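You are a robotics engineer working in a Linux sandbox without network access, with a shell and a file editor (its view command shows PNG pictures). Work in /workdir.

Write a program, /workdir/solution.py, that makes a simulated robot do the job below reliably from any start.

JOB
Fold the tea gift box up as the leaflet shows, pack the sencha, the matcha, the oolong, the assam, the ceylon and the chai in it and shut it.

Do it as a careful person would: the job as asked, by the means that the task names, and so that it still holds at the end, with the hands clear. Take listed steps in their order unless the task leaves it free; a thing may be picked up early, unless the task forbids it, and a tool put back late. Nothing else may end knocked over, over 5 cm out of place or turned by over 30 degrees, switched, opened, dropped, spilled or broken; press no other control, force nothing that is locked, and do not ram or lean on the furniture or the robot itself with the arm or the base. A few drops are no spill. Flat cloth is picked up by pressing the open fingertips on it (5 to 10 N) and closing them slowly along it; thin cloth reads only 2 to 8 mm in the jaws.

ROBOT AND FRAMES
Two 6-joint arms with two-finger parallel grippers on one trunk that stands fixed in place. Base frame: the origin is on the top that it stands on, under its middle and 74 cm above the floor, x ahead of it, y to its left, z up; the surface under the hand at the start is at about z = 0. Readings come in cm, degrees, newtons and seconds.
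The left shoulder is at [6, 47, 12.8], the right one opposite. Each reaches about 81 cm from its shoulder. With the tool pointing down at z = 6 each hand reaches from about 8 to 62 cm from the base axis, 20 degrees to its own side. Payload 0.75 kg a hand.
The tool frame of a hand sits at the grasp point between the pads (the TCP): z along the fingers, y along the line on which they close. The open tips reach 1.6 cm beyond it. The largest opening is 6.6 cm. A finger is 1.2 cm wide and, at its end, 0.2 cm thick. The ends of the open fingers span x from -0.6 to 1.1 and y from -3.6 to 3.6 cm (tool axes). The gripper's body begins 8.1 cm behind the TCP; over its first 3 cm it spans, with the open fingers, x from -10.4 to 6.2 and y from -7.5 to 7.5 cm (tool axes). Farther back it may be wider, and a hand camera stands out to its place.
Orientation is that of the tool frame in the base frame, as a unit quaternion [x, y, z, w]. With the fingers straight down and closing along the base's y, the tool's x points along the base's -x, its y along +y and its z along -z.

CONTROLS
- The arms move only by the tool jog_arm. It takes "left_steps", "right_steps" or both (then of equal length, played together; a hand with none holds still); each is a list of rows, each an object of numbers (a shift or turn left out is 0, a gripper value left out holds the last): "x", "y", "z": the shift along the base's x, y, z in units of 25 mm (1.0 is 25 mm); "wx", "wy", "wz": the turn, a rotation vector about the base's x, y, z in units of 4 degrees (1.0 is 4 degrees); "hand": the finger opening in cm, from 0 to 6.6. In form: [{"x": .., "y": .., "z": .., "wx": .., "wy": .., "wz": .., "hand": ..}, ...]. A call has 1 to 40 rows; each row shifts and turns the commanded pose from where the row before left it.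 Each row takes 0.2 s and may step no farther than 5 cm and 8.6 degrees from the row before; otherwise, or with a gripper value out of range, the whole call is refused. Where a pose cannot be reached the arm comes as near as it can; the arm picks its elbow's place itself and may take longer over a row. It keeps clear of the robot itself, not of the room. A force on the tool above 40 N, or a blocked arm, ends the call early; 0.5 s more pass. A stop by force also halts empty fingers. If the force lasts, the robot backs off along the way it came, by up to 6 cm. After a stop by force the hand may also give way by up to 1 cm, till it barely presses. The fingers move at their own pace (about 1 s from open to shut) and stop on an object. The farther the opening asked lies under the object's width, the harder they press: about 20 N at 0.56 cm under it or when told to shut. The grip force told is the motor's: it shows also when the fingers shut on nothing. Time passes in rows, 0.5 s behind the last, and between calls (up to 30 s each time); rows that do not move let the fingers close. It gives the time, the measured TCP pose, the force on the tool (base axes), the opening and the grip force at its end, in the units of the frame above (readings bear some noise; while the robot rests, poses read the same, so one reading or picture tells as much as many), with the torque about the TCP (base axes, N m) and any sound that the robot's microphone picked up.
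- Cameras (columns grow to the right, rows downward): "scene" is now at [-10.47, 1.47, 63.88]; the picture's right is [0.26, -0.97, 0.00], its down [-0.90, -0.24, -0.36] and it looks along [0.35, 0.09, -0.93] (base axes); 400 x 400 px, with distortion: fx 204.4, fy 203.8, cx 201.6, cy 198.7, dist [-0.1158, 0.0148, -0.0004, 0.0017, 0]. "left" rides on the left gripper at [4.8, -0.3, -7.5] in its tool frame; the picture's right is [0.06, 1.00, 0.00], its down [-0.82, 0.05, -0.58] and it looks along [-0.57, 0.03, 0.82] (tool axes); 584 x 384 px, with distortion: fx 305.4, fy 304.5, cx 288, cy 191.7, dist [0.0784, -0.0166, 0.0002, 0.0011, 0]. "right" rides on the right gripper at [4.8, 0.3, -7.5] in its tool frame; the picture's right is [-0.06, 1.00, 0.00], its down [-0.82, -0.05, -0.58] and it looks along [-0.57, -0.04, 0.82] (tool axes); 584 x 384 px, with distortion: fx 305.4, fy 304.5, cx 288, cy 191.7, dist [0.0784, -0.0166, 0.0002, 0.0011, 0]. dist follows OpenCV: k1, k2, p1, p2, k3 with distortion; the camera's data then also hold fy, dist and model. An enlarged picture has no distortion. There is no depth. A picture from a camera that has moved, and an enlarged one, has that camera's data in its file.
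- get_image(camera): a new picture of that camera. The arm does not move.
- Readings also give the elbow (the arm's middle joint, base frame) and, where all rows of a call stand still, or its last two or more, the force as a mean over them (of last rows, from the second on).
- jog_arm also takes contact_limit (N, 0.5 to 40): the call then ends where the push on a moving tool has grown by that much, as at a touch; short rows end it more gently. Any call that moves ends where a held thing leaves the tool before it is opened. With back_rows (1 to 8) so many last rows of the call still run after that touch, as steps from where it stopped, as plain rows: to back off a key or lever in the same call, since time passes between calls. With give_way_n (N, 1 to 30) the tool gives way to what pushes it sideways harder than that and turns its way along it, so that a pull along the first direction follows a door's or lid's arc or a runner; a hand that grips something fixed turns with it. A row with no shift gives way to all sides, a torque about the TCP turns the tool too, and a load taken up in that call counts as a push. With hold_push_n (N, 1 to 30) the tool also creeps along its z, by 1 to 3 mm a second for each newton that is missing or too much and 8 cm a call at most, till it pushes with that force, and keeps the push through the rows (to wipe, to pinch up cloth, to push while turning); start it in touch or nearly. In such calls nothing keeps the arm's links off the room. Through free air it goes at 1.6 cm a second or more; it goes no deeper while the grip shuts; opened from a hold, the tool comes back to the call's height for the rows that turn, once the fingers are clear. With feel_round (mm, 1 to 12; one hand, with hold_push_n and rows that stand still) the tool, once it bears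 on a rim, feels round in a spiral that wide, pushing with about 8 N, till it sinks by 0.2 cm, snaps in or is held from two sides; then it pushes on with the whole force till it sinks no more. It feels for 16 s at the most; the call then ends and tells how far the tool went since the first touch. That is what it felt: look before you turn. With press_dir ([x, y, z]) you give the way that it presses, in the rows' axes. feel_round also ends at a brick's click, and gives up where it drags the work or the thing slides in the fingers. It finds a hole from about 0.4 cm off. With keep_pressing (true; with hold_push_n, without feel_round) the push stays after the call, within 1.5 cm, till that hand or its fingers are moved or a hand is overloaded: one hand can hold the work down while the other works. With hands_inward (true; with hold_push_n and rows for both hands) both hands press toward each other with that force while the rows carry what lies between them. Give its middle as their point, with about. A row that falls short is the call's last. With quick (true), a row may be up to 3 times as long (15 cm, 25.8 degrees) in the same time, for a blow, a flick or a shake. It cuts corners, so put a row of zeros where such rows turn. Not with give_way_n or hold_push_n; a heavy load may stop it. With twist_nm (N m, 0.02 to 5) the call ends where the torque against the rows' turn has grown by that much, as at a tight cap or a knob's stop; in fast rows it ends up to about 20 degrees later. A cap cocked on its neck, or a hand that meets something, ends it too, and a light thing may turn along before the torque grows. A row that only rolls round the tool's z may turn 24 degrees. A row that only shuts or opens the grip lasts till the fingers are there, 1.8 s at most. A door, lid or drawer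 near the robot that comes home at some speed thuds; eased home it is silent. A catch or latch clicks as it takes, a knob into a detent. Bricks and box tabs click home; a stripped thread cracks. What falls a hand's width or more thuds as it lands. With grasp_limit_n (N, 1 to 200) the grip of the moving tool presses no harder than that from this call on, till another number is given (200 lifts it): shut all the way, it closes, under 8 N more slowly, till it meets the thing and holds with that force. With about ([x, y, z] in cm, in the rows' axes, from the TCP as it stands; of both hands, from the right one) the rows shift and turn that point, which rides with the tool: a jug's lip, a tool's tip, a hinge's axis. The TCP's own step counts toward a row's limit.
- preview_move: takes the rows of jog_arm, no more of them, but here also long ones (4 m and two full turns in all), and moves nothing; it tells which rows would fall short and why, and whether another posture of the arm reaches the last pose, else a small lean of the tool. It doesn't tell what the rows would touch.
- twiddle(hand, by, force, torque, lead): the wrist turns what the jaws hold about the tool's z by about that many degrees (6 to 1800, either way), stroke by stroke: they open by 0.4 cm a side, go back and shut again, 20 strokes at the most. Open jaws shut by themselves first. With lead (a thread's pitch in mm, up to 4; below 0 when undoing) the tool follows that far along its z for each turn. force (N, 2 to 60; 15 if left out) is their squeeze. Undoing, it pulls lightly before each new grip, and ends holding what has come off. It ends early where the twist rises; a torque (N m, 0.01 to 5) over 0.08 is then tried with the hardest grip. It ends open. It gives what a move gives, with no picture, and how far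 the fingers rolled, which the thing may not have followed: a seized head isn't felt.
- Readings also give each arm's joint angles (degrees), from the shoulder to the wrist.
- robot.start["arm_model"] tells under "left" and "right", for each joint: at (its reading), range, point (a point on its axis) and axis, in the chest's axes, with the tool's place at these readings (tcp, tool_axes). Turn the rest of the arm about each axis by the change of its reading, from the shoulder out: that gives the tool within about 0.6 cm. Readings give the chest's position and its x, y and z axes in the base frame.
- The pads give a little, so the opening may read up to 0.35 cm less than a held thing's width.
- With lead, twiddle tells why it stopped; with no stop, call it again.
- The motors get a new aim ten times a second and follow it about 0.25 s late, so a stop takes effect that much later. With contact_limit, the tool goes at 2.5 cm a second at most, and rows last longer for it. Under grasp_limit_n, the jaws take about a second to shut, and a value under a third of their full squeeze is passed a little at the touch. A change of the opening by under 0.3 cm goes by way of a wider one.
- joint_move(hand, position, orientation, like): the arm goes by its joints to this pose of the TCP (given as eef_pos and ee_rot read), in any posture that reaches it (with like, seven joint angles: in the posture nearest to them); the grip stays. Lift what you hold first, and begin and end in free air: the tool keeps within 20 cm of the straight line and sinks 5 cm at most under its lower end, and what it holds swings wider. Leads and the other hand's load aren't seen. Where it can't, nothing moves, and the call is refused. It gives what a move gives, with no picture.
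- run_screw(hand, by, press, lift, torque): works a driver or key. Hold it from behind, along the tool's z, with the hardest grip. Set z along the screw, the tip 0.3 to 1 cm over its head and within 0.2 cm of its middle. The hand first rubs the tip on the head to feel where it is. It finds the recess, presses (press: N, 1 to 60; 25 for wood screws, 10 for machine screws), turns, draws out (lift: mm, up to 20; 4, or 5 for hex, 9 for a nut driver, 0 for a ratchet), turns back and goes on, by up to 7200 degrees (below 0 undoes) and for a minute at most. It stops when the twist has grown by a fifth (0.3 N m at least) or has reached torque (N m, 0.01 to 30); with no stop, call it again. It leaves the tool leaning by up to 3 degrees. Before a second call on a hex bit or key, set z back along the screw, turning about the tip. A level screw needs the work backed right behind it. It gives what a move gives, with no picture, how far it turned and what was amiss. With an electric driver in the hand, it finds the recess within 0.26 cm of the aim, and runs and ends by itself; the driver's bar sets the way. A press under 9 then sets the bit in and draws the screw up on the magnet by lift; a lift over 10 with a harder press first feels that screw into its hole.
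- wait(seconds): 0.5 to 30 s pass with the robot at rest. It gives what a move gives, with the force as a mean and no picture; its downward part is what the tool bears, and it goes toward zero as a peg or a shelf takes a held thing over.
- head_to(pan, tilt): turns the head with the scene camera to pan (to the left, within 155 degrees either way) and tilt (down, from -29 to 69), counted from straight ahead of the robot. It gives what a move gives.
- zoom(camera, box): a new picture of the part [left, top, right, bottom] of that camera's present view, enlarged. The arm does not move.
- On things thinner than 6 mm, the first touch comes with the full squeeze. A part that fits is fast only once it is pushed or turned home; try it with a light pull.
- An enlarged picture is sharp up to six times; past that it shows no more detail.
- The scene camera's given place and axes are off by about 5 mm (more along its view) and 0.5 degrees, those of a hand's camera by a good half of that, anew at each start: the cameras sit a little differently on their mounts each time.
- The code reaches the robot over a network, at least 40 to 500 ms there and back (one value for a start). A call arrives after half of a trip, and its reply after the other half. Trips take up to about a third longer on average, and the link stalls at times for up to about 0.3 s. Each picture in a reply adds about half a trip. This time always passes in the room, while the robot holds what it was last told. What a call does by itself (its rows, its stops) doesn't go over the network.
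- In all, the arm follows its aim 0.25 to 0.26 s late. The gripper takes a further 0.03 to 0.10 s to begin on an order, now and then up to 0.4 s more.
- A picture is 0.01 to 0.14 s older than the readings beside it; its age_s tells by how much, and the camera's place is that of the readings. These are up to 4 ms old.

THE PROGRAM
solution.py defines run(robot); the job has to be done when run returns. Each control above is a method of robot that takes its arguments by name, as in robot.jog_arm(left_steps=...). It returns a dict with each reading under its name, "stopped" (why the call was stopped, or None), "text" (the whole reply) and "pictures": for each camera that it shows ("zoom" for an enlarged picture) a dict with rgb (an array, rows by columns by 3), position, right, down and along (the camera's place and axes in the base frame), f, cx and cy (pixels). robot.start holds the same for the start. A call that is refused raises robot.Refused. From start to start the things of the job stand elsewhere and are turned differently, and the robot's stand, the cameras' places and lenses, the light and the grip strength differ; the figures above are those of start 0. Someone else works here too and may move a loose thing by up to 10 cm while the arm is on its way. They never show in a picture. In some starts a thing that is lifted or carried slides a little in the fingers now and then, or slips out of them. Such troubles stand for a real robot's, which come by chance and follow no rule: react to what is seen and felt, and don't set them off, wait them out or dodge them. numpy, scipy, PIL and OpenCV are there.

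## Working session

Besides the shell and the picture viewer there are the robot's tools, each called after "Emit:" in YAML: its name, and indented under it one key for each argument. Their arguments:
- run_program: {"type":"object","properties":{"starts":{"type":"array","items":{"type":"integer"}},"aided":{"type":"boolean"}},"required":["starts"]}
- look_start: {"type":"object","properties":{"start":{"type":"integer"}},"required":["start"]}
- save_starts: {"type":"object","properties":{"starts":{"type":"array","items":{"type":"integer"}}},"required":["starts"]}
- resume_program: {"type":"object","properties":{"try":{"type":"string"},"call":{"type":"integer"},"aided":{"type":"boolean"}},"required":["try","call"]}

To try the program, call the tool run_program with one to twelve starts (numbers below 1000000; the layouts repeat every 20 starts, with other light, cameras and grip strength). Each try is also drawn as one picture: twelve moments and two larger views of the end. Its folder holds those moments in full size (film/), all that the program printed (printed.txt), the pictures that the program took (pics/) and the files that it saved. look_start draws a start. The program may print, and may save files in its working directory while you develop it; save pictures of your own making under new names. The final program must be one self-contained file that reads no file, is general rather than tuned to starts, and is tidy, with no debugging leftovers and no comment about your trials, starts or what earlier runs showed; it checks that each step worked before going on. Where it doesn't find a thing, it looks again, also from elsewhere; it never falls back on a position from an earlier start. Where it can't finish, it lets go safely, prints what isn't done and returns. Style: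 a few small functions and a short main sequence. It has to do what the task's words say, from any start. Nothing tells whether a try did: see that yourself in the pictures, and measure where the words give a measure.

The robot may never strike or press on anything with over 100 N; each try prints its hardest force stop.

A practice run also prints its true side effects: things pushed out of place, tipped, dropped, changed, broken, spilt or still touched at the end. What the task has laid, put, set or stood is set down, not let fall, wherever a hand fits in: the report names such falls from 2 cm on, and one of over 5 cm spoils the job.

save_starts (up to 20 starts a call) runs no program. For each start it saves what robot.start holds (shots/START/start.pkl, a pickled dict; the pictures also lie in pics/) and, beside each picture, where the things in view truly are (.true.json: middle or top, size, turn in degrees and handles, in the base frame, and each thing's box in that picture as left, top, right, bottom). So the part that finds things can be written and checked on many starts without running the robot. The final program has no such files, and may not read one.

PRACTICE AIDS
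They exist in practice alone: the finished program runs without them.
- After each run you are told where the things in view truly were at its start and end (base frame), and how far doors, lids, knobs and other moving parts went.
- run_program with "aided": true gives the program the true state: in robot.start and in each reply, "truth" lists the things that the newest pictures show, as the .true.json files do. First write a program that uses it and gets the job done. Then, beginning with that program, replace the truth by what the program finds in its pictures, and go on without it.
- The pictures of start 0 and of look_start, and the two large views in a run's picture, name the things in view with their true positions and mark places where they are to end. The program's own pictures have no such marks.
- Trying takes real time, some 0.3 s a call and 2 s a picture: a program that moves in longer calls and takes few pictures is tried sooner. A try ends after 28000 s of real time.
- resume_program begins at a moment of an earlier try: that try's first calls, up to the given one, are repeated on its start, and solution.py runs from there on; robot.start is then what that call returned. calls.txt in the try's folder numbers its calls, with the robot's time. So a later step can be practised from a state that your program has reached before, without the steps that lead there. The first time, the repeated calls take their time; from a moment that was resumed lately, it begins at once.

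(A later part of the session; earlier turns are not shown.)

```bash
cd /workdir && ls && cat base.py arm.py
```

```text
an1.py
an1j.py
an2.py
an3.py
an4.py
an5.py
an6.py
an7.py
arm.py
base.py
cal.pkl
dbg.py
e1.py
e2.py
e3.py
e4.py
e5.py
fake.py
finger.pkl
kin.py
lib.py
log.txt
mk.sh
mont.py
pics
runs
shots
solution.py
start0
tools.py
vis.py
import cv2
import numpy as np
from scipy.linalg import block_diag
from scipy.ndimage import gaussian_filter1d, map_coordinates, maximum_filter1d
from scipy.optimize import least_squares
from scipy.spatial.transform import Rotation

SIDE = {"left": 1, "right": -1}
UP = np.array([0.0, 0.0, 1.0])

# ---------------------------------------------------------------- geometry


def unit(v):
    return np.asarray(v, float) / np.linalg.norm(v)


def turn(axis, degrees):
    return cv2.Rodrigues(unit(axis) * np.radians(degrees))[0]


def pose(position, axes=np.eye(3)):
    frame = np.eye(4)
    frame[:3, :3], frame[:3, 3] = axes, position
    return frame


def turn_about(point, axis, degrees):
    axes = turn(axis, degrees)
    return pose(point - axes @ point, axes)


def carry(frame, points):
    return np.asarray(points, float) @ frame[:3, :3].T + frame[:3, 3]


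def nudge(six, pivot):
    """A shift (cm) and a turn (rotation vector, degrees) about the pivot."""
    axes = cv2.Rodrigues(np.radians(six[3:]))[0]
    return pose(six[:3] + pivot - axes @ pivot, axes)


def between(start, end):
    """The shift and turn that take one pose to another."""
    return np.r_[end[:3, 3] - start[:3, 3], Rotation.from_matrix(end[:3, :3] @ start[:3, :3].T).as_rotvec(degrees=True)]


# ---------------------------------------------------------------- the arms

JOINTS = [0, 1, 3, 4, 5, 6]  # the third of the seven readings is no joint
LAG = np.array([0.2, 0.55, 0.55, 0.4, 0.45, 0.25])  # degrees that friction keeps each joint behind its aim
STIFFNESS = np.array([1.5, 3.0, 3.0, 0.35, 1.0, 0.3])  # N m per degree
PLAY = np.diag([0.08, 0.08, 0.08, 0.4, 0.4, 0.3]) ** 2  # how far the hand strays from its calibration
TIP = np.array([0.39, 0.0, 1.56])  # the middle of the shut fingers' end, in the tool frame
OPEN = 6.6


class Failure(Exception):
    """A step of the job can't be done."""


def finger_edges(width):
    """Points on the fingers' outlines as the hand camera sees them, the edges' directions and the finger's side."""
    lines = [((0.88, 0, 1.55), (-0.1, 0, 1.57)), ((-0.1, 0, 1.57), (-1.6, 0.41, -2.5)),
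             ((1.49, 1.51, -1.5), (0.88, 0.2, 1.55))]
    rows = [(((1 - t) * a + t * b + (0, width / 2, 0)) * (1, s, 1), (b - a) * (1, s, 1), s)
            for s in (1, -1) for a, b in np.array(lines) for t in np.linspace(0.15, 0.85, 10)]
    return map(np.array, zip(*rows))


def camera_mount(view, tool, width):
    """The hand camera's place in the tool frame, found from where the fingers show."""
    mount = np.linalg.inv(tool) @ view.place
    points, along, side = finger_edges(width)
    shift = np.zeros(3)
    for reach in (25, 10, 4):
        at, on, *moved = (view.pixels(points + d, pose(shift) @ mount) for d in (0, 0.01 * along, *(-0.01 * np.eye(3))))
        normal = (on - at) @ [[0, 1], [-1, 0]] * side[:, None]
        normal /= np.linalg.norm(normal, axis=1, keepdims=True)
        steps = np.arange(-reach, reach + 1)
        light = sample(view.light, at[:, None] + steps[None, :, None] * normal[:, None])
        rise = np.maximum(np.diff(light), 0) * (light[:, :-1] < 0.5)
        peak = rise * (np.abs(np.arange(2 * reach) - rise.argmax(1)[:, None]) <= 2)
        off = peak @ (steps[:-1] + 0.5) / (peak.sum(1) + 1e-9)
        slopes = np.stack([((m - at) * normal).sum(1) / 0.01 for m in moved], 1)
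        good = peak.sum(1) > 0.1
        shift += least_squares(lambda d: np.r_[(slopes @ d - off)[good], (shift + d) / 0.3], np.zeros(3), loss="cauchy").x
    return pose(shift) @ mount


class Arm:
    """One arm: where its hand truly is, and which aims take it along a way."""

    def __init__(self, hand, start):
        self.hand, self.side = hand, SIDE[hand]
        model = start["arm_model"][hand]
        self.zero, self.range, self.axes, self.points = (
            np.array(model[k], float)[JOINTS] for k in ("at", "range", "axis", "point"))
        self.points += start["chest position"]
        self.home = pose(np.add(model["tcp"], start["chest position"]),
                         Rotation.from_matrix(np.transpose(model["tool_axes"])).as_matrix())
        self.bias = np.zeros(9)  # of the six joints and of the arm's foot
        self.bias_spread = np.diag([1.2, 1.2, 1.2, 2.5, 2, 2.5, 0.6, 0.6, 0.3]) ** 2
        self.stray = np.zeros(6)
        self.sag = np.zeros(6)
        self.drag = np.zeros(6)
        self.read(start)
        self.aim, self.goal, self.wish = self.reading, self.tool, self.joints
        self.mount = camera_mount(View(start["pictures"][hand]), self.reading, self.width)

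    def chain(self, joints):
        """The tool's pose at these joint angles, and how each joint shifts and turns it (per degree)."""
        frame, axes, points = np.eye(4), [], []
        for axis, point, angle in zip(self.axes, self.points, joints - self.zero):
            axes.append(frame[:3, :3] @ axis)
            points.append(carry(frame, point))
            frame = frame @ turn_about(point, axis, angle)
        tool = frame @ self.home
        return tool, np.hstack([np.radians(np.cross(axes, tool[:3, 3] - points)), axes]).T

    def solve(self, target, joints):
        """The joint angles near the given ones that put the tool at the target."""
        weight = np.array([1, 1, 1, 0.3, 0.3, 0.3])
        for _ in range(40):
            tool, slopes = self.chain(joints)
            miss, slopes = between(tool, target) * weight, slopes * weight[:, None]
            if np.abs(miss).max() < 0.004:
                break
            step = np.linalg.solve(slopes.T @ slopes + 2e-4 * np.eye(6), slopes.T @ miss)
            joints = np.clip(joints + step / max(1, np.abs(step).max() / 15), *self.range.T)
        return joints

    def true_pose(self, joints):
        tool = pose(self.bias[6:]) @ self.chain(joints + self.bias[:6])[0]
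        return nudge(self.stray, tool[:3, 3]) @ tool

    def joints_for(self, target, joints):
        target = pose(-self.bias[6:]) @ nudge(-self.stray, target[:3, 3]) @ target
        return self.solve(target, joints + self.bias[:6]) - self.bias[:6]

    def read(self, reply):
        self.reading = pose(reply[self.hand + "_eef_pos"], Rotation.from_quat(reply[self.hand + "_ee_rot"]).as_matrix())
        self.joints = self.solve(self.reading, np.array(reply[self.hand + "_joint angles"])[JOINTS])
        self.tool = self.true_pose(self.joints)
        self.width = reply[self.hand + "_width"]
        self.force = np.array(reply[self.hand + "_wrist_force"])

    def rows(self, way, push, width):
        """Rows that take the tool through these true poses, pushing with that force, in spite of friction."""
        rows, joints = [], self.joints
        for target in way:
            self.wish = self.joints_for(target, joints)
            self.drag = np.clip(self.drag + (self.wish - joints) / 0.12, -1, 1)
            joints = self.wish
            lean = np.degrees(self.chain(joints)[1][:3].T @ push) / 100 / STIFFNESS
            aim = self.chain(joints + LAG * self.drag + self.sag + lean)[0]
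            step = between(self.aim, aim)
            step /= max(1, np.linalg.norm(step[:3]) / 4.9, np.linalg.norm(step[3:]) / 8.5)
            self.aim = nudge(step, self.aim[:3, 3]) @ self.aim
            rows.append(dict(zip(("x", "y", "z", "wx", "wy", "wz"), (step / [2.5, 2.5, 2.5, 4, 4, 4]).tolist())))
            if width is not None:
                rows[-1]["hand"] = width
        self.goal = way[-1]
        return rows

    def learn_sag(self):
        """After a move through free air: aims off by what the joints fell short."""
        self.sag = np.clip(self.sag + 0.5 * np.clip(self.wish - self.joints, -0.6, 0.6), -1.5, 1.5)

    def tip(self, offset=0.0):
        return carry(self.tool, TIP + (0, offset, 0))


def hand_pose(tip, pointing, closing, offset=0.0):
    """The tool's pose with the fingers' end (or a point `offset` beside it) at `tip`."""
    z = unit(pointing)
    y = unit(closing - z * np.dot(closing, z))
    axes = np.column_stack([np.cross(y, z), y, z])
    return pose(tip - axes @ (TIP + (0, offset, 0)), axes)


class Station:
    """The robot with its two arms, and what is known of the box."""

    def __init__(self, robot):
        self.robot = robot
        self.arms = {hand: Arm(hand, robot.start) for hand in SIDE}
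        self.box = {name: 0.0 for name in NAMES[1:]}

    def take(self, reply):
        for arm in self.arms.values():
            arm.read(reply)
        return reply

    def frame(self, panel="floor"):
        return panel_frames(self.box)[panel]

    def move(self, ways, step=4.0, push=None, width=None, free=False, **options):
        """Moves hands through lists of true poses, in step with each other; `step` is cm a row."""
        ways = {hand: [self.arms[hand].goal] + list(way) for hand, way in ways.items()}
        dense = {hand: [] for hand in ways}
        for k in range(1, max(map(len, ways.values()))):
            legs = {hand: (way[min(k - 1, len(way) - 1)], way[min(k, len(way) - 1)]) for hand, way in ways.items()}
            spans = {hand: between(*leg) for hand, leg in legs.items()}
            count = int(np.ceil(max(max(np.linalg.norm(s[:3]) / step, np.linalg.norm(s[3:]) / 7, 0.5) for s in spans.values())))
            for hand, (start, _) in legs.items():
                dense[hand] += [nudge(spans[hand] * i / count, start[:3, 3]) @ start for i in range(1, count + 1)]
        for first in range(0, len(next(iter(dense.values()))), 40):
            rows = {hand + "_steps": self.arms[hand].rows(way[first:first + 40], (push or {}).get(hand, np.zeros(3)),
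                                                         (width or {}).get(hand)) for hand, way in dense.items()}
            reply = self.take(self.robot.jog_arm(**rows, **options))
            if reply["stopped"]:
                for hand in ways:
                    self.arms[hand].aim, self.arms[hand].goal = self.arms[hand].reading, self.arms[hand].tool
                return reply
        if free:
            for hand in ways:
                self.arms[hand].learn_sag()
        return reply

    def settle(self, hands, within=0.1):
        """Corrects hands that stand in free air till they are at their goals."""
        for _ in range(3):
            off = [h for h in hands if np.linalg.norm(self.arms[h].tool[:3, 3] - self.arms[h].goal[:3, 3]) > within]
            if not off:
                return
            self.move({hand: [self.arms[hand].goal] for hand in off}, free=True)

    def hand_view(self, hand):
        arm = self.arms[hand]
        view = View(self.take(self.robot.get_image(camera=hand))["pictures"][hand])
        view.place = arm.tool @ arm.mount
        return view

    def calibrate(self, hand):
        """Learns from the blank in the hand's picture how the arm truly stands."""
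        arm = self.arms[hand]
        arm.stray = np.zeros(6)
        view = self.hand_view(hand)
        slopes = np.hstack([arm.chain(arm.joints)[1], np.eye(6)[:, :3]])
        spread = slopes @ arm.bias_spread @ slopes.T + PLAY
        _, shift, quality, left = fit_box(view, self.box, {}, spread, arm.tool[:3, 3])
        seen = shift @ arm.tool
        gain = arm.bias_spread @ slopes.T @ np.linalg.inv(spread)
        arm.bias += gain @ between(arm.tool, seen)
        arm.bias_spread -= gain @ (spread - left) @ gain.T
        arm.stray = between(arm.true_pose(arm.joints), seen)
        arm.tool = arm.goal = seen
        return quality
```

```bash
cd /workdir && cat vis.py dbg.py e5.py fake.py mk.sh
```

```text
# ---------------------------------------------------------------- the box

CARD = 0.3


def mirrored(half):
    """The whole outline of a panel from its left half."""
    return half + [(x, -y) for x, y in half[::-1]]


def box_panels():
    """name: (parent, point on the crease, its axis, outline in the flat blank).

    Box axes: x toward the lid, y to the left. The outline's closing edge is the crease."""
    fore, aft = (0, 1, 0), (0, -1, 0)
    panels = {
        "floor": (None, (0, 0), fore, mirrored([(-6.65, 8.15), (6.65, 8.15)])),
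        "front": ("floor", (-6.65, 0), fore, mirrored([(-6.65, 8.15), (-11.15, 8.15)])),
        "rim": ("front", (-11.15, 0), fore, mirrored([(-11.15, 7.75), (-11.8, 7.75)])),
        "inner": ("rim", (-11.8, 0), fore, mirrored(
            [(-11.8, 7.75), (-15.95, 7.45), (-15.95, 6.15), (-16.25, 5.95), (-16.25, 2.8), (-15.95, 2.6)])),
        "back": ("floor", (6.65, 0), aft, mirrored([(6.65, 8.07), (11.15, 8.07)])),
        "lid": ("back", (11.15, 0), aft, mirrored([(11.15, 7.7), (23.4, 7.7)])),
        "flap": ("lid", (23.4, 0), aft, mirrored([(23.4, 7.1), (27.0, 6.0)])),
    }
    pairs = {
        "side": ("floor", (0, 8.15), None, [(-6.3, 8.15), (-6.3, 12.5), (6.3, 12.5), (6.3, 8.15)]),
        "front ear": ("side", (-6.3, 0), fore,
                      [(-6.3, 8.35), (-12.05, 8.35), (-12.05, 11.3), (-10.1, 12.35), (-6.3, 12.35)]),
        "back ear": ("side", (6.3, 0), aft, [(6.3, 8.35), (11.45, 8.35), (11.45, 11.35), (9.6, 12.35), (6.3, 12.35)]),
        "wing": ("lid", (0, 7.7), None, [(11.65, 7.7), (11.9, 8.45), (12.4, 9.2), (13.3, 10.0), (14.45, 10.7),
                                         (15.75, 11.3), (21.25, 11.3), (22.6, 7.7)]),
    }
    for hand, s in SIDE.items():
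        for name, (parent, (x, y), axis, outline) in pairs.items():
            parent = f"{hand} side" if parent == "side" else parent
            panels[f"{hand} {name}"] = (parent, (x, s * y), axis or (s, 0, 0), [(u, s * v) for u, v in outline])
    return panels


PANELS = box_panels()
NAMES = list(PANELS)
SLOTS = [[(-6.13, s * 2.6), (-6.13, s * 6.2), (-5.68, s * 6.2), (-5.68, s * 2.6)] for s in (1, -1)]


def panel_frames(state):
    """Where each panel is: 4x4 maps from the flat blank to the table."""
    frames = {}
    for name, (parent, point, axis, _) in PANELS.items():
        if parent is None:
            frames[name] = pose([state["x"], state["y"], 0], turn(UP, state["yaw"]))
        else:
            frames[name] = frames[parent] @ turn_about([*point, CARD / 2], axis, state[name])
    return frames


def inside(outline, xy):
    """Which of the points lie in the polygon."""
    a = np.array(outline, float)
    b = np.roll(a, -1, 0)
    x, y = xy[:, :1], xy[:, 1:2]
    cross = a[:, 0] + (y - a[:, 1]) * (b[:, 0] - a[:, 0]) / (b[:, 1] - a[:, 1] + 1e-12)
    return (((a[:, 1] > y) != (b[:, 1] > y)) & (x < cross)).sum(1) % 2 == 1


def cut_edges(gap=0.35):
    """Points along the cut edges of the blank: their panel, place and outward direction."""
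    found = []
    rings = [(name, PANELS[name][3]) for name in NAMES] + [("floor", slot) for slot in SLOTS]
    for name, ring in rings:
        for a, b in zip(np.array(ring), np.roll(ring, -1, 0)):
            count = max(1, int(np.linalg.norm(b - a) / gap))
            found += [(NAMES.index(name), a + (b - a) * (k + 0.5) / count, s * unit([b[1] - a[1], a[0] - b[0]]))
                      for k in range(count) for s in (1, -1)]
    panel, point, out = map(np.array, zip(*found))

    def on_card(xy):
        return np.any([inside(PANELS[n][3], xy) for n in NAMES], 0) & ~np.any([inside(s, xy) for s in SLOTS], 0)

    keep = on_card(point - 0.05 * out) & ~on_card(point + 0.05 * out)
    return panel[keep], point[keep], out[keep]


EDGE_PANEL, EDGE_POINT, EDGE_OUT = cut_edges()

# ---------------------------------------------------------------- seeing


class View:
    """A picture with its camera; `place` maps the camera's axes to the table."""

    def __init__(self, picture, shift=np.eye(4)):
        self.rgb = picture["rgb"]
        axes = Rotation.from_matrix(np.column_stack([picture[k] for k in ("right", "down", "along")])).as_matrix()
        self.place = shift @ pose(picture["position"], axes)
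        self.lens = np.array([[picture["f"], 0, picture["cx"]], [0, picture.get("fy", picture["f"]), picture["cy"]],
                              [0, 0, 1]], float)
        self.dist = np.array(picture.get("dist", np.zeros(5)), float)
        grey = cv2.GaussianBlur(self.rgb.astype(np.float32) @ np.float32([0.2, 0.35, 0.45]), (0, 0), 0.7)
        self.light = grey / np.percentile(grey, 95)
        dark = cv2.morphologyEx((self.light < 0.2).astype(np.uint8), cv2.MORPH_OPEN, np.ones((9, 9), np.uint8))
        self.clear = cv2.erode(1 - dark, np.ones((7, 7), np.uint8), borderValue=0).astype(np.float32)

    def pixels(self, points, place=None):
        p = carry(np.linalg.inv(self.place if place is None else place), points)
        xy = np.clip(p[..., :2] / np.maximum(p[..., 2:], 0.1), -1.6, 1.6)
        x, y, r2 = xy[..., 0], xy[..., 1], (xy ** 2).sum(-1)
        k1, k2, p1, p2, k3 = self.dist
        scale = 1 + r2 * (k1 + r2 * (k2 + r2 * k3))
        bent = np.stack([x * scale + 2 * p1 * x * y + p2 * (r2 + 2 * x * x),
                         y * scale + p1 * (r2 + 2 * y * y) + 2 * p2 * x * y], -1)
        return bent * np.diag(self.lens)[:2] + self.lens[:2, 2]

    def on_plane(self, pixels, height):
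        xy = cv2.undistortPoints(np.array(pixels, float).reshape(-1, 1, 2), self.lens, self.dist)[:, 0]
        rays = np.column_stack([xy, np.ones(len(xy))]) @ self.place[:3, :3].T
        return self.place[:3, 3] + rays * (height - self.place[2, 3]) / rays[:, 2:]


def sample(image, pixels):
    return map_coordinates(image, [pixels[..., 1], pixels[..., 0]], order=1, cval=0.0)


def visible_edges(state, eye):
    """The cut edges that the box doesn't hide from the eye: their numbers, and which face shows."""
    frames = panel_frames(state)
    stack = np.array([frames[n] for n in NAMES])
    eyes = np.array([carry(np.linalg.inv(f), eye) for f in stack])
    level = np.where(eyes[EDGE_PANEL, 2] > CARD / 2, CARD, 0.0)
    flat = np.column_stack([EDGE_POINT, level])
    points = np.einsum("nij,nj->ni", stack[EDGE_PANEL, :3, :3], flat) + stack[EDGE_PANEL, :3, 3]
    seen = np.abs(eyes[EDGE_PANEL, 2] - level) > 0.08 * np.linalg.norm(points - eye, axis=1)
    seen &= (EDGE_PANEL != NAMES.index("flap")) | (EDGE_POINT[:, 0] < 25.5) | (points[:, 2] > 2)  # under the leaflet
    for k, name in enumerate(NAMES):
        local = carry(np.linalg.inv(stack[k]), points)
        for face in (0, CARD):
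            share = (face - local[:, 2]) / (eyes[k, 2] - local[:, 2] + 1e-9)
            hit = local + share[:, None] * (eyes[k] - local)
            seen &= ~((share > 0.004) & (share < 1) & (EDGE_PANEL != k) & inside(PANELS[name][3], hit))
    return np.flatnonzero(seen), level[seen]


def edge_pixels(view, state, place, which, level):
    """Where these edge points show in the view, and the outward direction there."""
    frames = panel_frames(state)
    stack = np.array([frames[n] for n in NAMES])[EDGE_PANEL[which]]
    along = EDGE_OUT[which] @ [[0, 1], [-1, 0]]
    flat = np.stack([np.column_stack([EDGE_POINT[which] + 0.1 * d, level]) for d in (0, along, EDGE_OUT[which])])
    at, on, out = view.pixels(np.einsum("nij,knj->kni", stack[:, :3, :3], flat) + stack[:, :3, 3], place)
    normal = (on - at) @ [[0, 1], [-1, 0]]
    normal /= np.linalg.norm(normal, axis=1, keepdims=True) + 1e-9
    return at, normal * np.sign(((out - at) * normal).sum(1, keepdims=True))


def edge_strength(view, at, normal, reach):
    """How sharply the picture turns darker outward, pixel by pixel along each normal."""
    steps = np.arange(-reach - 1, reach + 2)
    path = at[:, None] + steps[None, :, None] * normal[:, None]
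    light, clear = sample(view.light, path), sample(view.clear, path)
    drop = (light[:, :-2] - light[:, 2:]) / (light[:, :-2] + light[:, 2:] + 0.25)
    return drop * (clear[:, 1:-1] > 0.99), clear[:, reach + 1] > 0.99


def fit_box(view, state, loose, spread=None, pivot=None):
    """Lays the box's cut edges on the picture.

    `loose` tells how far each named value of the state may be off, `spread` (6x6) how far the camera may be
    shifted and turned (cm, degrees) about `pivot`. Gives the state, the camera's correction, the share of the
    edges that were found, and the values' covariance."""
    keys = list(loose)
    pivot = view.place[:3, 3] if pivot is None else pivot
    root = block_diag(np.linalg.cholesky(np.eye(6) * 1e-8 if spread is None else spread), *loose.values())

    def unpack(z):
        v = root @ z
        return {**state, **{k: state[k] + d for k, d in zip(keys, v[6:])}}, nudge(v[:6], pivot)

    def linearised(z):
        now, shift = unpack(z)
        edges = visible_edges(now, (shift @ view.place)[:3, 3])
        at, normal = edge_pixels(view, now, shift @ view.place, *edges)
        near = (np.abs(at - view.lens[:2, 2]) < np.array(view.light.shape[::-1]) / 2 + 60).all(1) | (len(view.dist) == 0)
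        slopes = []
        for step in np.eye(len(z)) * 0.01:
            now, shift = unpack(z + step)
            slopes.append(((edge_pixels(view, now, shift @ view.place, *edges)[0] - at) * normal).sum(1) / 0.01)
        return at[near], normal[near], np.array(slopes).T[near]

    def search(z, scale):
        at, normal, slopes = linearised(z)
        reach = int(np.clip(2.5 * scale * np.percentile(np.linalg.norm(slopes, axis=1), 80), 4, 60))
        drop = np.clip(edge_strength(view, at, normal, reach)[0], 0, 0.12)
        drop = gaussian_filter1d(maximum_filter1d(drop, 1 + 2 * (reach // 12), axis=1), 0.7 + reach / 20, axis=1)
        tries = np.random.default_rng(0).normal(size=(4000, len(z))) * scale
        offsets = np.clip(np.rint(tries @ slopes.T).astype(int), -reach, reach) + reach
        score = drop[np.arange(len(at)), offsets].sum(1) - 0.05 * ((z + tries) ** 2).sum(1)
        return z + tries[np.argsort(-score)[:4]]

    def polish(z):
        for reach in (12, 8, 5, 3, 3):
            at, normal, slopes = linearised(z)
            drop, clear = edge_strength(view, at, normal, reach)
            steps = np.arange(-reach, reach + 1)
            best = np.clip((np.minimum(drop, 0.1 + 0.2 * drop) * (1 - 0.4 * np.abs(steps) / reach)).argmax(1), 1, 2 * reach - 1)
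            a, b, c = (drop[np.arange(len(at)), best + k] for k in (-1, 0, 1))
            off = steps[best] + np.clip((a - c) / (2 * (a - 2 * b + c) - 1e-9), -1, 1)
            move = np.zeros(len(z))
            for _ in range(6):
                weight = (b > 0.025) / (1 + ((off - slopes @ move) / max(0.8, reach / 4)) ** 2) ** 2 / 4
                info = slopes.T @ (slopes * weight[:, None]) + np.eye(len(z))
                move = np.linalg.solve(info, slopes.T @ (weight * off) - z)
            z = z + move
        found = (b > 0.025) & (np.abs(off - slopes @ move) < 1.2)
        return found.sum() - 0.3 * (clear & ~found).sum() - z @ z / 2, z, found.sum(), clear.sum(), info

    zero = np.zeros(len(root))
    starts = [zero] + [search(z, 0.3)[0] for z in search(zero, 1.0)]
    _, z, found, shown, info = max(map(polish, starts), key=lambda result: result[0])
    return (*unpack(z), (found, shown), root @ np.linalg.inv(info) @ root.T)
def draw(view,state,shift=np.eye(4),col=(255,0,0),im=None,k=1):
    if im is None: im=cv2.resize((255*(view.rgb/255.)**.7).astype(np.uint8),None,fx=k,fy=k,interpolation=cv2.INTER_CUBIC)
    place=shift@view.place
    at,n=edge_pixels(view,state,place,*visible_edges(state,place[:3,3]))
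    for p in at: cv2.circle(im,tuple(np.rint((p+.5)*k-.5).astype(int)),1 if k>1 else 0,col,-1)
    return im
def true_state(truth,state=None):
    s=dict(state or {n:0. for n in NAMES[1:]})
    M={'front wall':'front','wall top':'rim','inner wall':'inner','back wall':'back','lid flap':'flap','left lid wing':'left wing','right lid wing':'right wing'}
    for t in truth or []:
        if t['name']=='tea gift box': s.update(x=t['centre'][0],y=t['centre'][1],yaw=t['yaw']+90)
        elif 'now' in t: n=t['name'][13:]; s[M.get(n,n)]=t['now']
    return s
import pickle
np.set_printoptions(precision=2,suppress=True,linewidth=200)
def fm(v,n=2): return ','.join(f'{x:.{n}f}' for x in v)
def log(*a):
    with open('log.txt','a') as f: print(*a,file=f)
SHORT={'left side':'LS','right side':'RS','left front ear':'LFE','right front ear':'RFE','left back ear':'LBE','right back ear':'RBE','left wing':'LW','right wing':'RW'}
def brief(s): return ' '.join(f'{SHORT.get(k,k)}={v:.1f}' if k in('x','y') else f'{SHORT.get(k,k)}={v:.0f}' for k,v in s.items() if abs(v)>.6 and k in s)
class Spy:
    """wraps robot: counts calls, keeps truth"""
    def __init__(s,robot): s.robot=robot; s.start=robot.start; s.n=0; s.Refused=robot.Refused; s.true=true_state(robot.start.get('truth')); s.last=robot.start; s.seen={}; s.data=[]
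    def __getattr__(s,name):
        def call(**kw):
            s.n+=1; r=getattr(s.robot,name)(**kw); s.last=r
            s.true=true_state(r.get('truth'),s.true); s.seen={k:v for k,v in true_state(r.get('truth'),{'_':0}).items() if k!='_'}
            extra=[l for l in r['text'].split('\n') if l and not l.startswith(('time_s','left','right','chest','head','stopped','stops so','taken')) and 'times; it has' not in l]
            if r.get('stopped'): log('  STOP',r['stopped'][:150])
            if extra: log('  ',str(extra)[:200])
            return r
        return call
def trace(st,label='',hands=('left','right')):
    F=np.linalg.inv(st.frame()) if 'x' in st.box else np.eye(4); out=[]
    for h in hands:
        a=st.arms[h]; out.append(f"{h[0]} {fm(carry(F,a.tip()))} e {fm(F[:3,:3]@(a.tip()-carry(a.goal,TIP)))} F {fm(F[:3,:3]@a.force,0)} w{a.width:.1f}")
    log(f"#{st.robot.n} {st.robot.last.get('time_s','')} {label}",' | '.join(out),'|',brief(st.robot.seen))
def traced(st):
    mv=st.move
    def move(ways,*a,**k):
        r=mv(ways,*a,**k); trace(st,'',list(ways))
        st.robot.data.append({h:dict(aim=st.arms[h].aim,q=st.arms[h].joints,wish=st.arms[h].wish,drag=st.arms[h].drag,sag=st.arms[h].sag,F=r[h+'_wrist_force'],T=r[h+'_torque'],free=k.get('free',False)) for h in ways})
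        return r
    st.move=move
def dump(st): pickle.dump(st.robot.data,open('data.pkl','wb'))
def run(robot):
    robot=Spy(robot); st=Station(robot); traced(st); st.box.update(robot.true); L,R=st.arms['left'],st.arms['right']
    log(L.mount[:3,3],R.mount[:3,3])
    def P(s,x,y,z,tilt,yaw=0,off=0.):
        A=turn([1,0,0],-s*tilt)@turn(UP,s*yaw)
        return st.frame()@hand_pose(np.array([x,s*y,z]),A@-UP,A@[0,1,0],s*off)
    for h,a in st.arms.items():
        T=P(a.side,0,14,14,10)
        q=Rotation.from_matrix(T[:3,:3]).as_quat()
        st.take(robot.joint_move(hand=h,position=T[:3,3].tolist(),orientation=q.tolist()))
        a.aim=a.goal=T; log(h,between(T,a.reading)); a.drag[:]=0
    for p in ((0,12,10,10,0),(-4,11,6,20,-70),(0,11,4,20,0)):
        st.move({'left':[P(1,*p)],'right':[P(-1,*p)]},free=True)
        for h in SIDE: log(h,st.calibrate(h),st.arms[h].bias,st.arms[h].stray)
    st.move({'left':[P(1,0,12.75,1,20,0,3.3)],'right':[P(-1,0,3,1.5,30,-90)]},width={'right':0},free=True)
    st.settle(['left'])
    log(st.calibrate('left'),L.stray)
    st.move({'left':[P(1,0,12.7,0,20,0,3.3)],'right':[P(-1,0,3,.3,30,-90)]},step=.4,push={'left':-2*UP,'right':-12*UP})
    B=st.frame()[:3,:3]
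    st.move({'left':[P(1,0,12.5,0,20,0,3.3)]},push={'left':B@[0,-12,-1]})
    def edge(th,r=4.35): t=np.radians(th); return P(1,0,8.15+r*np.cos(t),.1+r*np.sin(t),20,0,3.3)
    for th in (5,12,20,30,45):
        t=np.radians(th); st.move({'left':[edge(th)]},step=.25,push={'left':B@[0,-np.cos(t),-np.sin(t)]*12})
    st.hand_view('left')
    st.move({'left':[edge(45,6)]},step=.5)
    robot.wait(seconds=2); trace(st)
    st.hand_view('left')
    dump(st)
"""kinematic stand-in for the robot, to catch coding errors offline"""
import pickle,numpy as np,sys,os
from scipy.spatial.transform import Rotation
class Refused(Exception): pass
class Fake:
    Refused=Refused
    def __init__(s,S,n=1):
        import json
        s.S=S; s.start=pickle.load(open(f'/workdir/shots/{n}/start.pkl','rb')); s.start['truth']=json.load(open(f'/workdir/shots/{n}/pics/000_scene.true.json'))['things']
        s.r=dict(s.start); s.arms={h:S.Arm(h,s.start) for h in S.SIDE}; s.t=0; s.trail=[]
    def set(s,h,T):
        a=s.arms[h]; q=a.solve(T,a.joints); A=a.chain(q)[0]; e=s.S.between(A,T)
        if np.abs(e).max()>.1: print('UNREACHED',h,T[:3,3].round(1),e.round(1),q.round(0))
        if np.abs(q-a.joints).max()>30: print('JUMP',h,T[:3,3].round(1),(q-a.joints).round(0),q.round(0))
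        a.aim=T; a.joints=q; s.r[h+'_eef_pos']=list(A[:3,3]); s.r[h+'_ee_rot']=list(Rotation.from_matrix(A[:3,:3]).as_quat()); s.r[h+'_joint angles']=list(np.insert(q,2,0))
    def reply(s): s.r['time_s']=round(s.t,1); return dict(s.r)
    def jog_arm(s,left_steps=None,right_steps=None,**k):
        for h,rows in (('left',left_steps),('right',right_steps)):
            for row in rows or []:
                v=np.array([row.get(k,0) for k in ('x','y','z','wx','wy','wz')])*[2.5,2.5,2.5,4,4,4]
                assert np.linalg.norm(v[:3])<=5 and np.linalg.norm(v[3:])<=8.6 and len(rows)<=40
                a=s.arms[h]; s.set(h,s.S.nudge(v,a.aim[:3,3])@a.aim)
                if 'hand' in row: s.r[h+'_width']=row['hand']
        s.t+=.2*len(left_steps or right_steps)+.7
        return s.reply()
    def joint_move(s,hand,position,orientation,**k):
        s.arms[hand].joints=s.arms[hand].solve(s.S.pose(position,Rotation.from_quat(orientation).as_matrix()),s.arms[hand].joints)
        s.set(hand,s.S.pose(position,Rotation.from_quat(orientation).as_matrix())); return s.reply()
    def __getattr__(s,n): return lambda **k: s.reply()
if __name__=='__main__':
    sys.path.insert(0,'/workdir'); import solution as S
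    os.makedirs('/tmp/f',exist_ok=True); os.chdir('/tmp/f'); open('log.txt','w')
    S.fit_box=lambda view,state,loose,spread=None,pivot=None:(state,np.eye(4),(200,200),np.eye(6+len(loose))*1e-3)
    f=Fake(S,int(sys.argv[1]) if len(sys.argv)>1 else 1); S.run(f); print('time',f.t)
#!/bin/bash
# build solution.py from library files and an experiment
cat "$@" > /workdir/solution.py
```

Emit:
run_program:
  starts: [1]
  aided: true

```text
start 1: the program crashed; ended at 7 s after 4 calls; force stops 0; side effects: none; picture: runs/009_start1/film.png
truly, at the start (base frame, cm): tea gift box middle [16.7, 9.0, 0.2], turned -87.0 degrees; sencha middle [6.4, 29.3, 1.0], turned -135.0 degrees; tea gift box inside top [16.9, 9.0, 0.3], turned -87.0 degrees; matcha middle [4.8, -11.7, 1.0], turned -106.0 degrees; oolong middle [15.0, 28.7, 1.0], turned -110.0 degrees; assam middle [11.3, -13.6, 1.0], turned -99.0 degrees; ceylon middle [24.8, 28.7, 1.0], turned -88.0 degrees; chai middle [21.3, -14.9, 1.0], turned -101.0 degrees; orange t-shirt middle [41.0, 52.3, 2.2], its own corners (two of the hem, then the upper outer ends) [[38.7, 57.3, 0.3], [41.6, 51.9, 0.2], [34.8, 49.1, 0.1], [52.5, 56.7, 0.2]], the middle of its top edge [44.5, 47.8, 0.2], 22% lying open; tea gift box left lid wing middle [33.8, 19.3, 0.2], turned to 0.0 degrees (shut 90.0, open 0.0); tea gift box left back ear middle [25.0, 19.9, 0.2], turned to 0.0 degrees (shut 90.0, open 0.0); tea gift box left side middle [16.1, 19.4, 0.2], turned to -0.0 degrees (shut 90.0, open 0.0); tea gift box lid middle [34.0, 9.9, 0.2], turned to 0.0 degrees (shut 90.0, open 0.0); box leaflet middle [52.8, 10.9, 13.4], turned -87.0 degrees; tea gift box lid flap middle [41.9, 10.4, 0.2], turned to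 -0.1 degrees (shut 90.0, open 0.0); tea gift box back wall middle [25.6, 9.5, 0.2], turned to 0.0 degrees (shut 90.0, open 0.0)
truly, at the end (base frame, cm): tea gift box middle [16.7, 9.0, 0.2], turned -87.0 degrees; sencha middle [6.4, 29.3, 1.0], turned -135.0 degrees; tea gift box inside top [16.9, 9.0, 0.3], turned -87.0 degrees; matcha middle [4.8, -11.7, 1.0], turned -106.0 degrees; oolong middle [15.0, 28.7, 1.0], turned -110.0 degrees; assam middle [11.3, -13.6, 1.0], turned -99.0 degrees; ceylon middle [24.8, 28.7, 1.0], turned -88.0 degrees; chai middle [21.3, -14.9, 1.0], turned -101.0 degrees; tea gift box left side middle [16.1, 19.4, 0.2], turned to -0.0 degrees (shut 90.0, open 0.0); tea gift box right side middle [17.3, -1.4, 0.2], turned to -0.0 degrees (shut 90.0, open 0.0); tea gift box left back ear middle [25.0, 19.9, 0.2], turned to 0.0 degrees (shut 90.0, open 0.0); tea gift box right back ear middle [26.1, -0.9, 0.2], turned to 0.0 degrees (shut 90.0, open 0.0); tea gift box left front ear middle [7.0, 18.9, 0.2], turned to -0.0 degrees (shut 90.0, open 0.0); tea gift box right front ear middle [8.1, -1.9, 0.2], turned to -0.0 degrees (shut 90.0, open 0.0); tea gift box back wall middle [25.6, 9.5, 0.2], turned to 0.0 degrees (shut 90.0, open 0.0); tea gift box front wall middle [7.8, 8.5, 0.2], turned to -0.0 degrees (shut 90.0, open 0.0)
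truly, parts that move: tea gift box left lid wing turns from 90 (shut) to 0 (open) degrees: 0 at the start, 0 to 0 on the way, 0 at the end; tea gift box left back ear turns from 90 (shut) to 0 (open) degrees: 0 at the start, 0 to 0 on the way, 0 at the end; tea gift box left side turns from 90 (shut) to 0 (open) degrees: -0 at the start, -0 to -0 on the way, -0 at the end; tea gift box lid turns from 90 (shut) to 0 (open) degrees: 0 at the start, 0 to 0 on the way, 0 at the end; tea gift box lid flap turns from 90 (shut) to 0 (open) degrees: -0.1 at the start, -0.1 to -0.1 on the way, -0.1 at the end; tea gift box back wall turns from 90 (shut) to 0 (open) degrees: 0 at the start, 0 to 0 on the way, 0 at the end; tea gift box left front ear turns from 90 (shut) to 0 (open) degrees: -0 at the start, -0 to -0 on the way, -0 at the end; tea gift box front wall turns from 90 (shut) to 0 (open) degrees: -0 at the start, -0 to -0 on the way, -0 at the end
Traceback (most recent call last):
  File "solution.py", line 527, in run
    for h in SIDE: log(h,st.calibrate(h),st.arms[h].bias,st.arms[h].stray)
                         ~~~~~~~~~~~~^^^
  File "solution.py", line 458, in calibrate
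    view = self.hand_view(hand)
  File "solution.py", line 450, in hand_view
    view = View(self.take(self.robot.get_image(camera=hand))["pictures"][hand])
                ~~~~~~~~~^^^^^^^^^^^^^^^^^^^^^^^^^^^^^^^^^^^
  File "solution.py", line 411, in take
    arm.read(reply)
    ~~~~~~~~^^^^^^^
  File "solution.py", line 361, in read
    self.reading = pose(reply[self.hand + "_eef_pos"], Rotation.from_quat(reply[self.hand + "_ee_rot"]).as_matrix())
                        ~~~~~^^^^^^^^^^^^^^^^^^^^^^^^
KeyError: 'left_eef_pos'
```

View /workdir/start0/pics/000_scene.png

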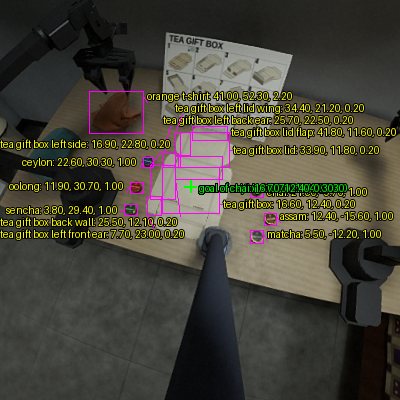

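```bash
cd /workdir && cat runs/009_start1/log.txt; cat runs/009_start1/calls.txt | cut -c1-250; ls runs/009_start1 runs/009_start1/pics; cat mont.py
```

```text
[ 4.72 -0.27 -7.27] [ 4.61  0.06 -7.63]
left [ 0.14  0.07 -0.37  0.93  0.4  -0.04]
right [-0.19 -0.5  -0.75 -1.52  0.28 -0.1 ]
#3 5.8  l -0.03,12.33,9.41 e -0.03,0.33,-0.59 F 1,-1,3 w6.6 | r -0.19,-12.11,9.35 e -0.19,-0.11,-0.65 F -2,-6,-0 w6.6 | x=16.7 y=9.0 yaw=3
1 1.8 s joint_move
2 4.4 s joint_move
3 5.8 s jog_arm
4 6.2 s get_image
runs/009_start1:
calls.txt
film
film.png
log.txt
pics
printed.txt
solution.py

runs/009_start1/pics:
000_left.json
000_left.png
000_right.json
000_right.png
000_scene.json
000_scene.png
005_left.json
005_left.png
import sys,cv2,glob,numpy as np
# usage: mont.py RUN cols height name... (numbers or globs)
run=sorted(glob.glob(f'/workdir/runs/{int(sys.argv[1]):03d}_*' if sys.argv[1].isdigit() else '/workdir/runs/'+sys.argv[1]+'*'))[0]
cols=int(sys.argv[2]); H=int(sys.argv[3]); fs=[]
for a in sys.argv[4:]:
    if a.isdigit(): fs+=sorted(glob.glob(f'{run}/pics/{int(a):03d}_*.png'))
    else: fs+=sorted(glob.glob(f'{run}/{a}'))
ims=[]
for f in fs:
    im=cv2.imread(f); im=cv2.resize(im,None,fx=H/im.shape[0],fy=H/im.shape[0],interpolation=cv2.INTER_CUBIC if H>im.shape[0] else cv2.INTER_AREA)
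    im=(255*(im/255.)**0.7).astype(np.uint8)
    cv2.putText(im,f.split('/')[-1][:-4],(4,16),0,0.55,(0,255,255),1); ims.append(im)
rows=[np.hstack(ims[i:i+cols]) for i in range(0,len(ims),cols)]
W=max(r.shape[1] for r in rows)
cv2.imwrite('/tmp/m0.png',np.vstack([np.pad(r,((0,0),(0,W-r.shape[1]),(0,0))) for r in rows]))
print(len(ims),'pics')
```

```bash
cd /workdir && sed -i 's/View(self.take(self.robot.get_image(camera=hand))\["pictures"\]\[hand\])/View(self.robot.get_image(camera=hand)["pictures"][hand])/' arm.py && ./mk.sh base.py vis.py arm.py dbg.py e5.py && python3 fake.py 1 && grep -n "get_image" solution.py
```

```text
time 24.1
450:        view = View(self.robot.get_image(camera=hand)["pictures"][hand])
```

Emit:
run_program:
  starts: [1]
  aided: true

```text
start 1: the program ran to its end; ended at 43 s after 25 calls; force stops 0; side effects: tea box is still touched; picture: runs/010_start1/film.png
truly, at the start (base frame, cm): tea gift box middle [16.7, 9.0, 0.2], turned -87.0 degrees; sencha middle [6.4, 29.3, 1.0], turned -135.0 degrees; tea gift box inside top [16.9, 9.0, 0.3], turned -87.0 degrees; matcha middle [4.8, -11.7, 1.0], turned -106.0 degrees; oolong middle [15.0, 28.7, 1.0], turned -110.0 degrees; assam middle [11.3, -13.6, 1.0], turned -99.0 degrees; ceylon middle [24.8, 28.7, 1.0], turned -88.0 degrees; chai middle [21.3, -14.9, 1.0], turned -101.0 degrees; orange t-shirt middle [41.0, 52.3, 2.2], its own corners (two of the hem, then the upper outer ends) [[38.7, 57.3, 0.3], [41.6, 51.9, 0.2], [34.8, 49.1, 0.1], [52.5, 56.7, 0.2]], the middle of its top edge [44.5, 47.8, 0.2], 22% lying open; tea gift box left lid wing middle [33.8, 19.3, 0.2], turned to 0.0 degrees (shut 90.0, open 0.0); tea gift box left back ear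 middle [25.0, 19.9, 0.2], turned to 0.0 degrees (shut 90.0, open 0.0); tea gift box left side middle [16.1, 19.4, 0.2], turned to -0.0 degrees (shut 90.0, open 0.0); tea gift box lid middle [34.0, 9.9, 0.2], turned to 0.0 degrees (shut 90.0, open 0.0); box leaflet middle [52.8, 10.9, 13.4], turned -87.0 degrees; tea gift box lid flap middle [41.9, 10.4, 0.2], turned to -0.1 degrees (shut 90.0, open 0.0); tea gift box back wall middle [25.6, 9.5, 0.2], turned to 0.0 degrees (shut 90.0, open 0.0)
truly, at the end (base frame, cm): tea gift box middle [16.7, 9.0, 0.2], turned -87.0 degrees; sencha middle [6.4, 29.3, 1.0], turned -135.0 degrees; tea gift box inside top [16.9, 9.1, 0.3], turned -87.0 degrees; matcha middle [4.8, -11.7, 1.0], turned -106.0 degrees; oolong middle [15.0, 28.7, 1.0], turned -110.0 degrees; assam middle [11.3, -13.6, 1.0], turned -99.0 degrees; ceylon middle [24.8, 28.7, 1.0], turned -88.0 degrees; chai middle [21.3, -14.9, 1.0], turned -101.0 degrees; tea gift box right side middle [17.3, -1.4, 0.2], turned to 0.1 degrees (shut 90.0, open 0.0); tea gift box left side middle [16.2, 19.5, 0.2], turned to 0.2 degrees (shut 90.0, open 0.0); tea gift box front wall middle [7.8, 8.6, 0.2], turned to 0.6 degrees (shut 90.0, open 0.0); tea gift box back wall middle [25.6, 9.5, 0.2], turned to 0.1 degrees (shut 90.0, open 0.0); tea gift box left back ear middle [25.0, 19.9, 0.2], turned to 0.1 degrees (shut 90.0, open 0.0); tea gift box right front ear middle [8.1, -1.8, 0.2], turned to 0.0 degrees (shut 90.0, open 0.0); tea gift box right back ear middle [26.1, -0.9, 0.2], turned to 0.2 degrees (shut 90.0, open 0.0); tea gift box left front ear middle [7.0, 19.0, 0.2], turned to 0.0 degrees (shut 90.0, open 0.0)
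truly, parts that move: tea gift box left lid wing turns from 90 (shut) to 0 (open) degrees: 0 at the start, 0 to 0 on the way, 0 at the end; tea gift box left back ear turns from 90 (shut) to 0 (open) degrees: 0 at the start, 0 to 0.1 on the way, 0.1 at the end; tea gift box left side turns from 90 (shut) to 0 (open) degrees: -0 at the start, -0 to 5.5 on the way, 0.2 at the end; tea gift box lid turns from 90 (shut) to 0 (open) degrees: 0 at the start, 0 to 0 on the way, 0 at the end; tea gift box lid flap turns from 90 (shut) to 0 (open) degrees: -0.1 at the start, -0.1 to -0.1 on the way, -0.1 at the end; tea gift box back wall turns from 90 (shut) to 0 (open) degrees: 0 at the start, 0 to 0.1 on the way, 0.1 at the end; tea gift box left front ear turns from 90 (shut) to 0 (open) degrees: -0 at the start, -0 to -0 on the way, 0 at the end; tea gift box front wall turns from 90 (shut) to 0 (open) degrees: -0 at the start, -0 to 0.7 on the way, 0.6 at the end
```

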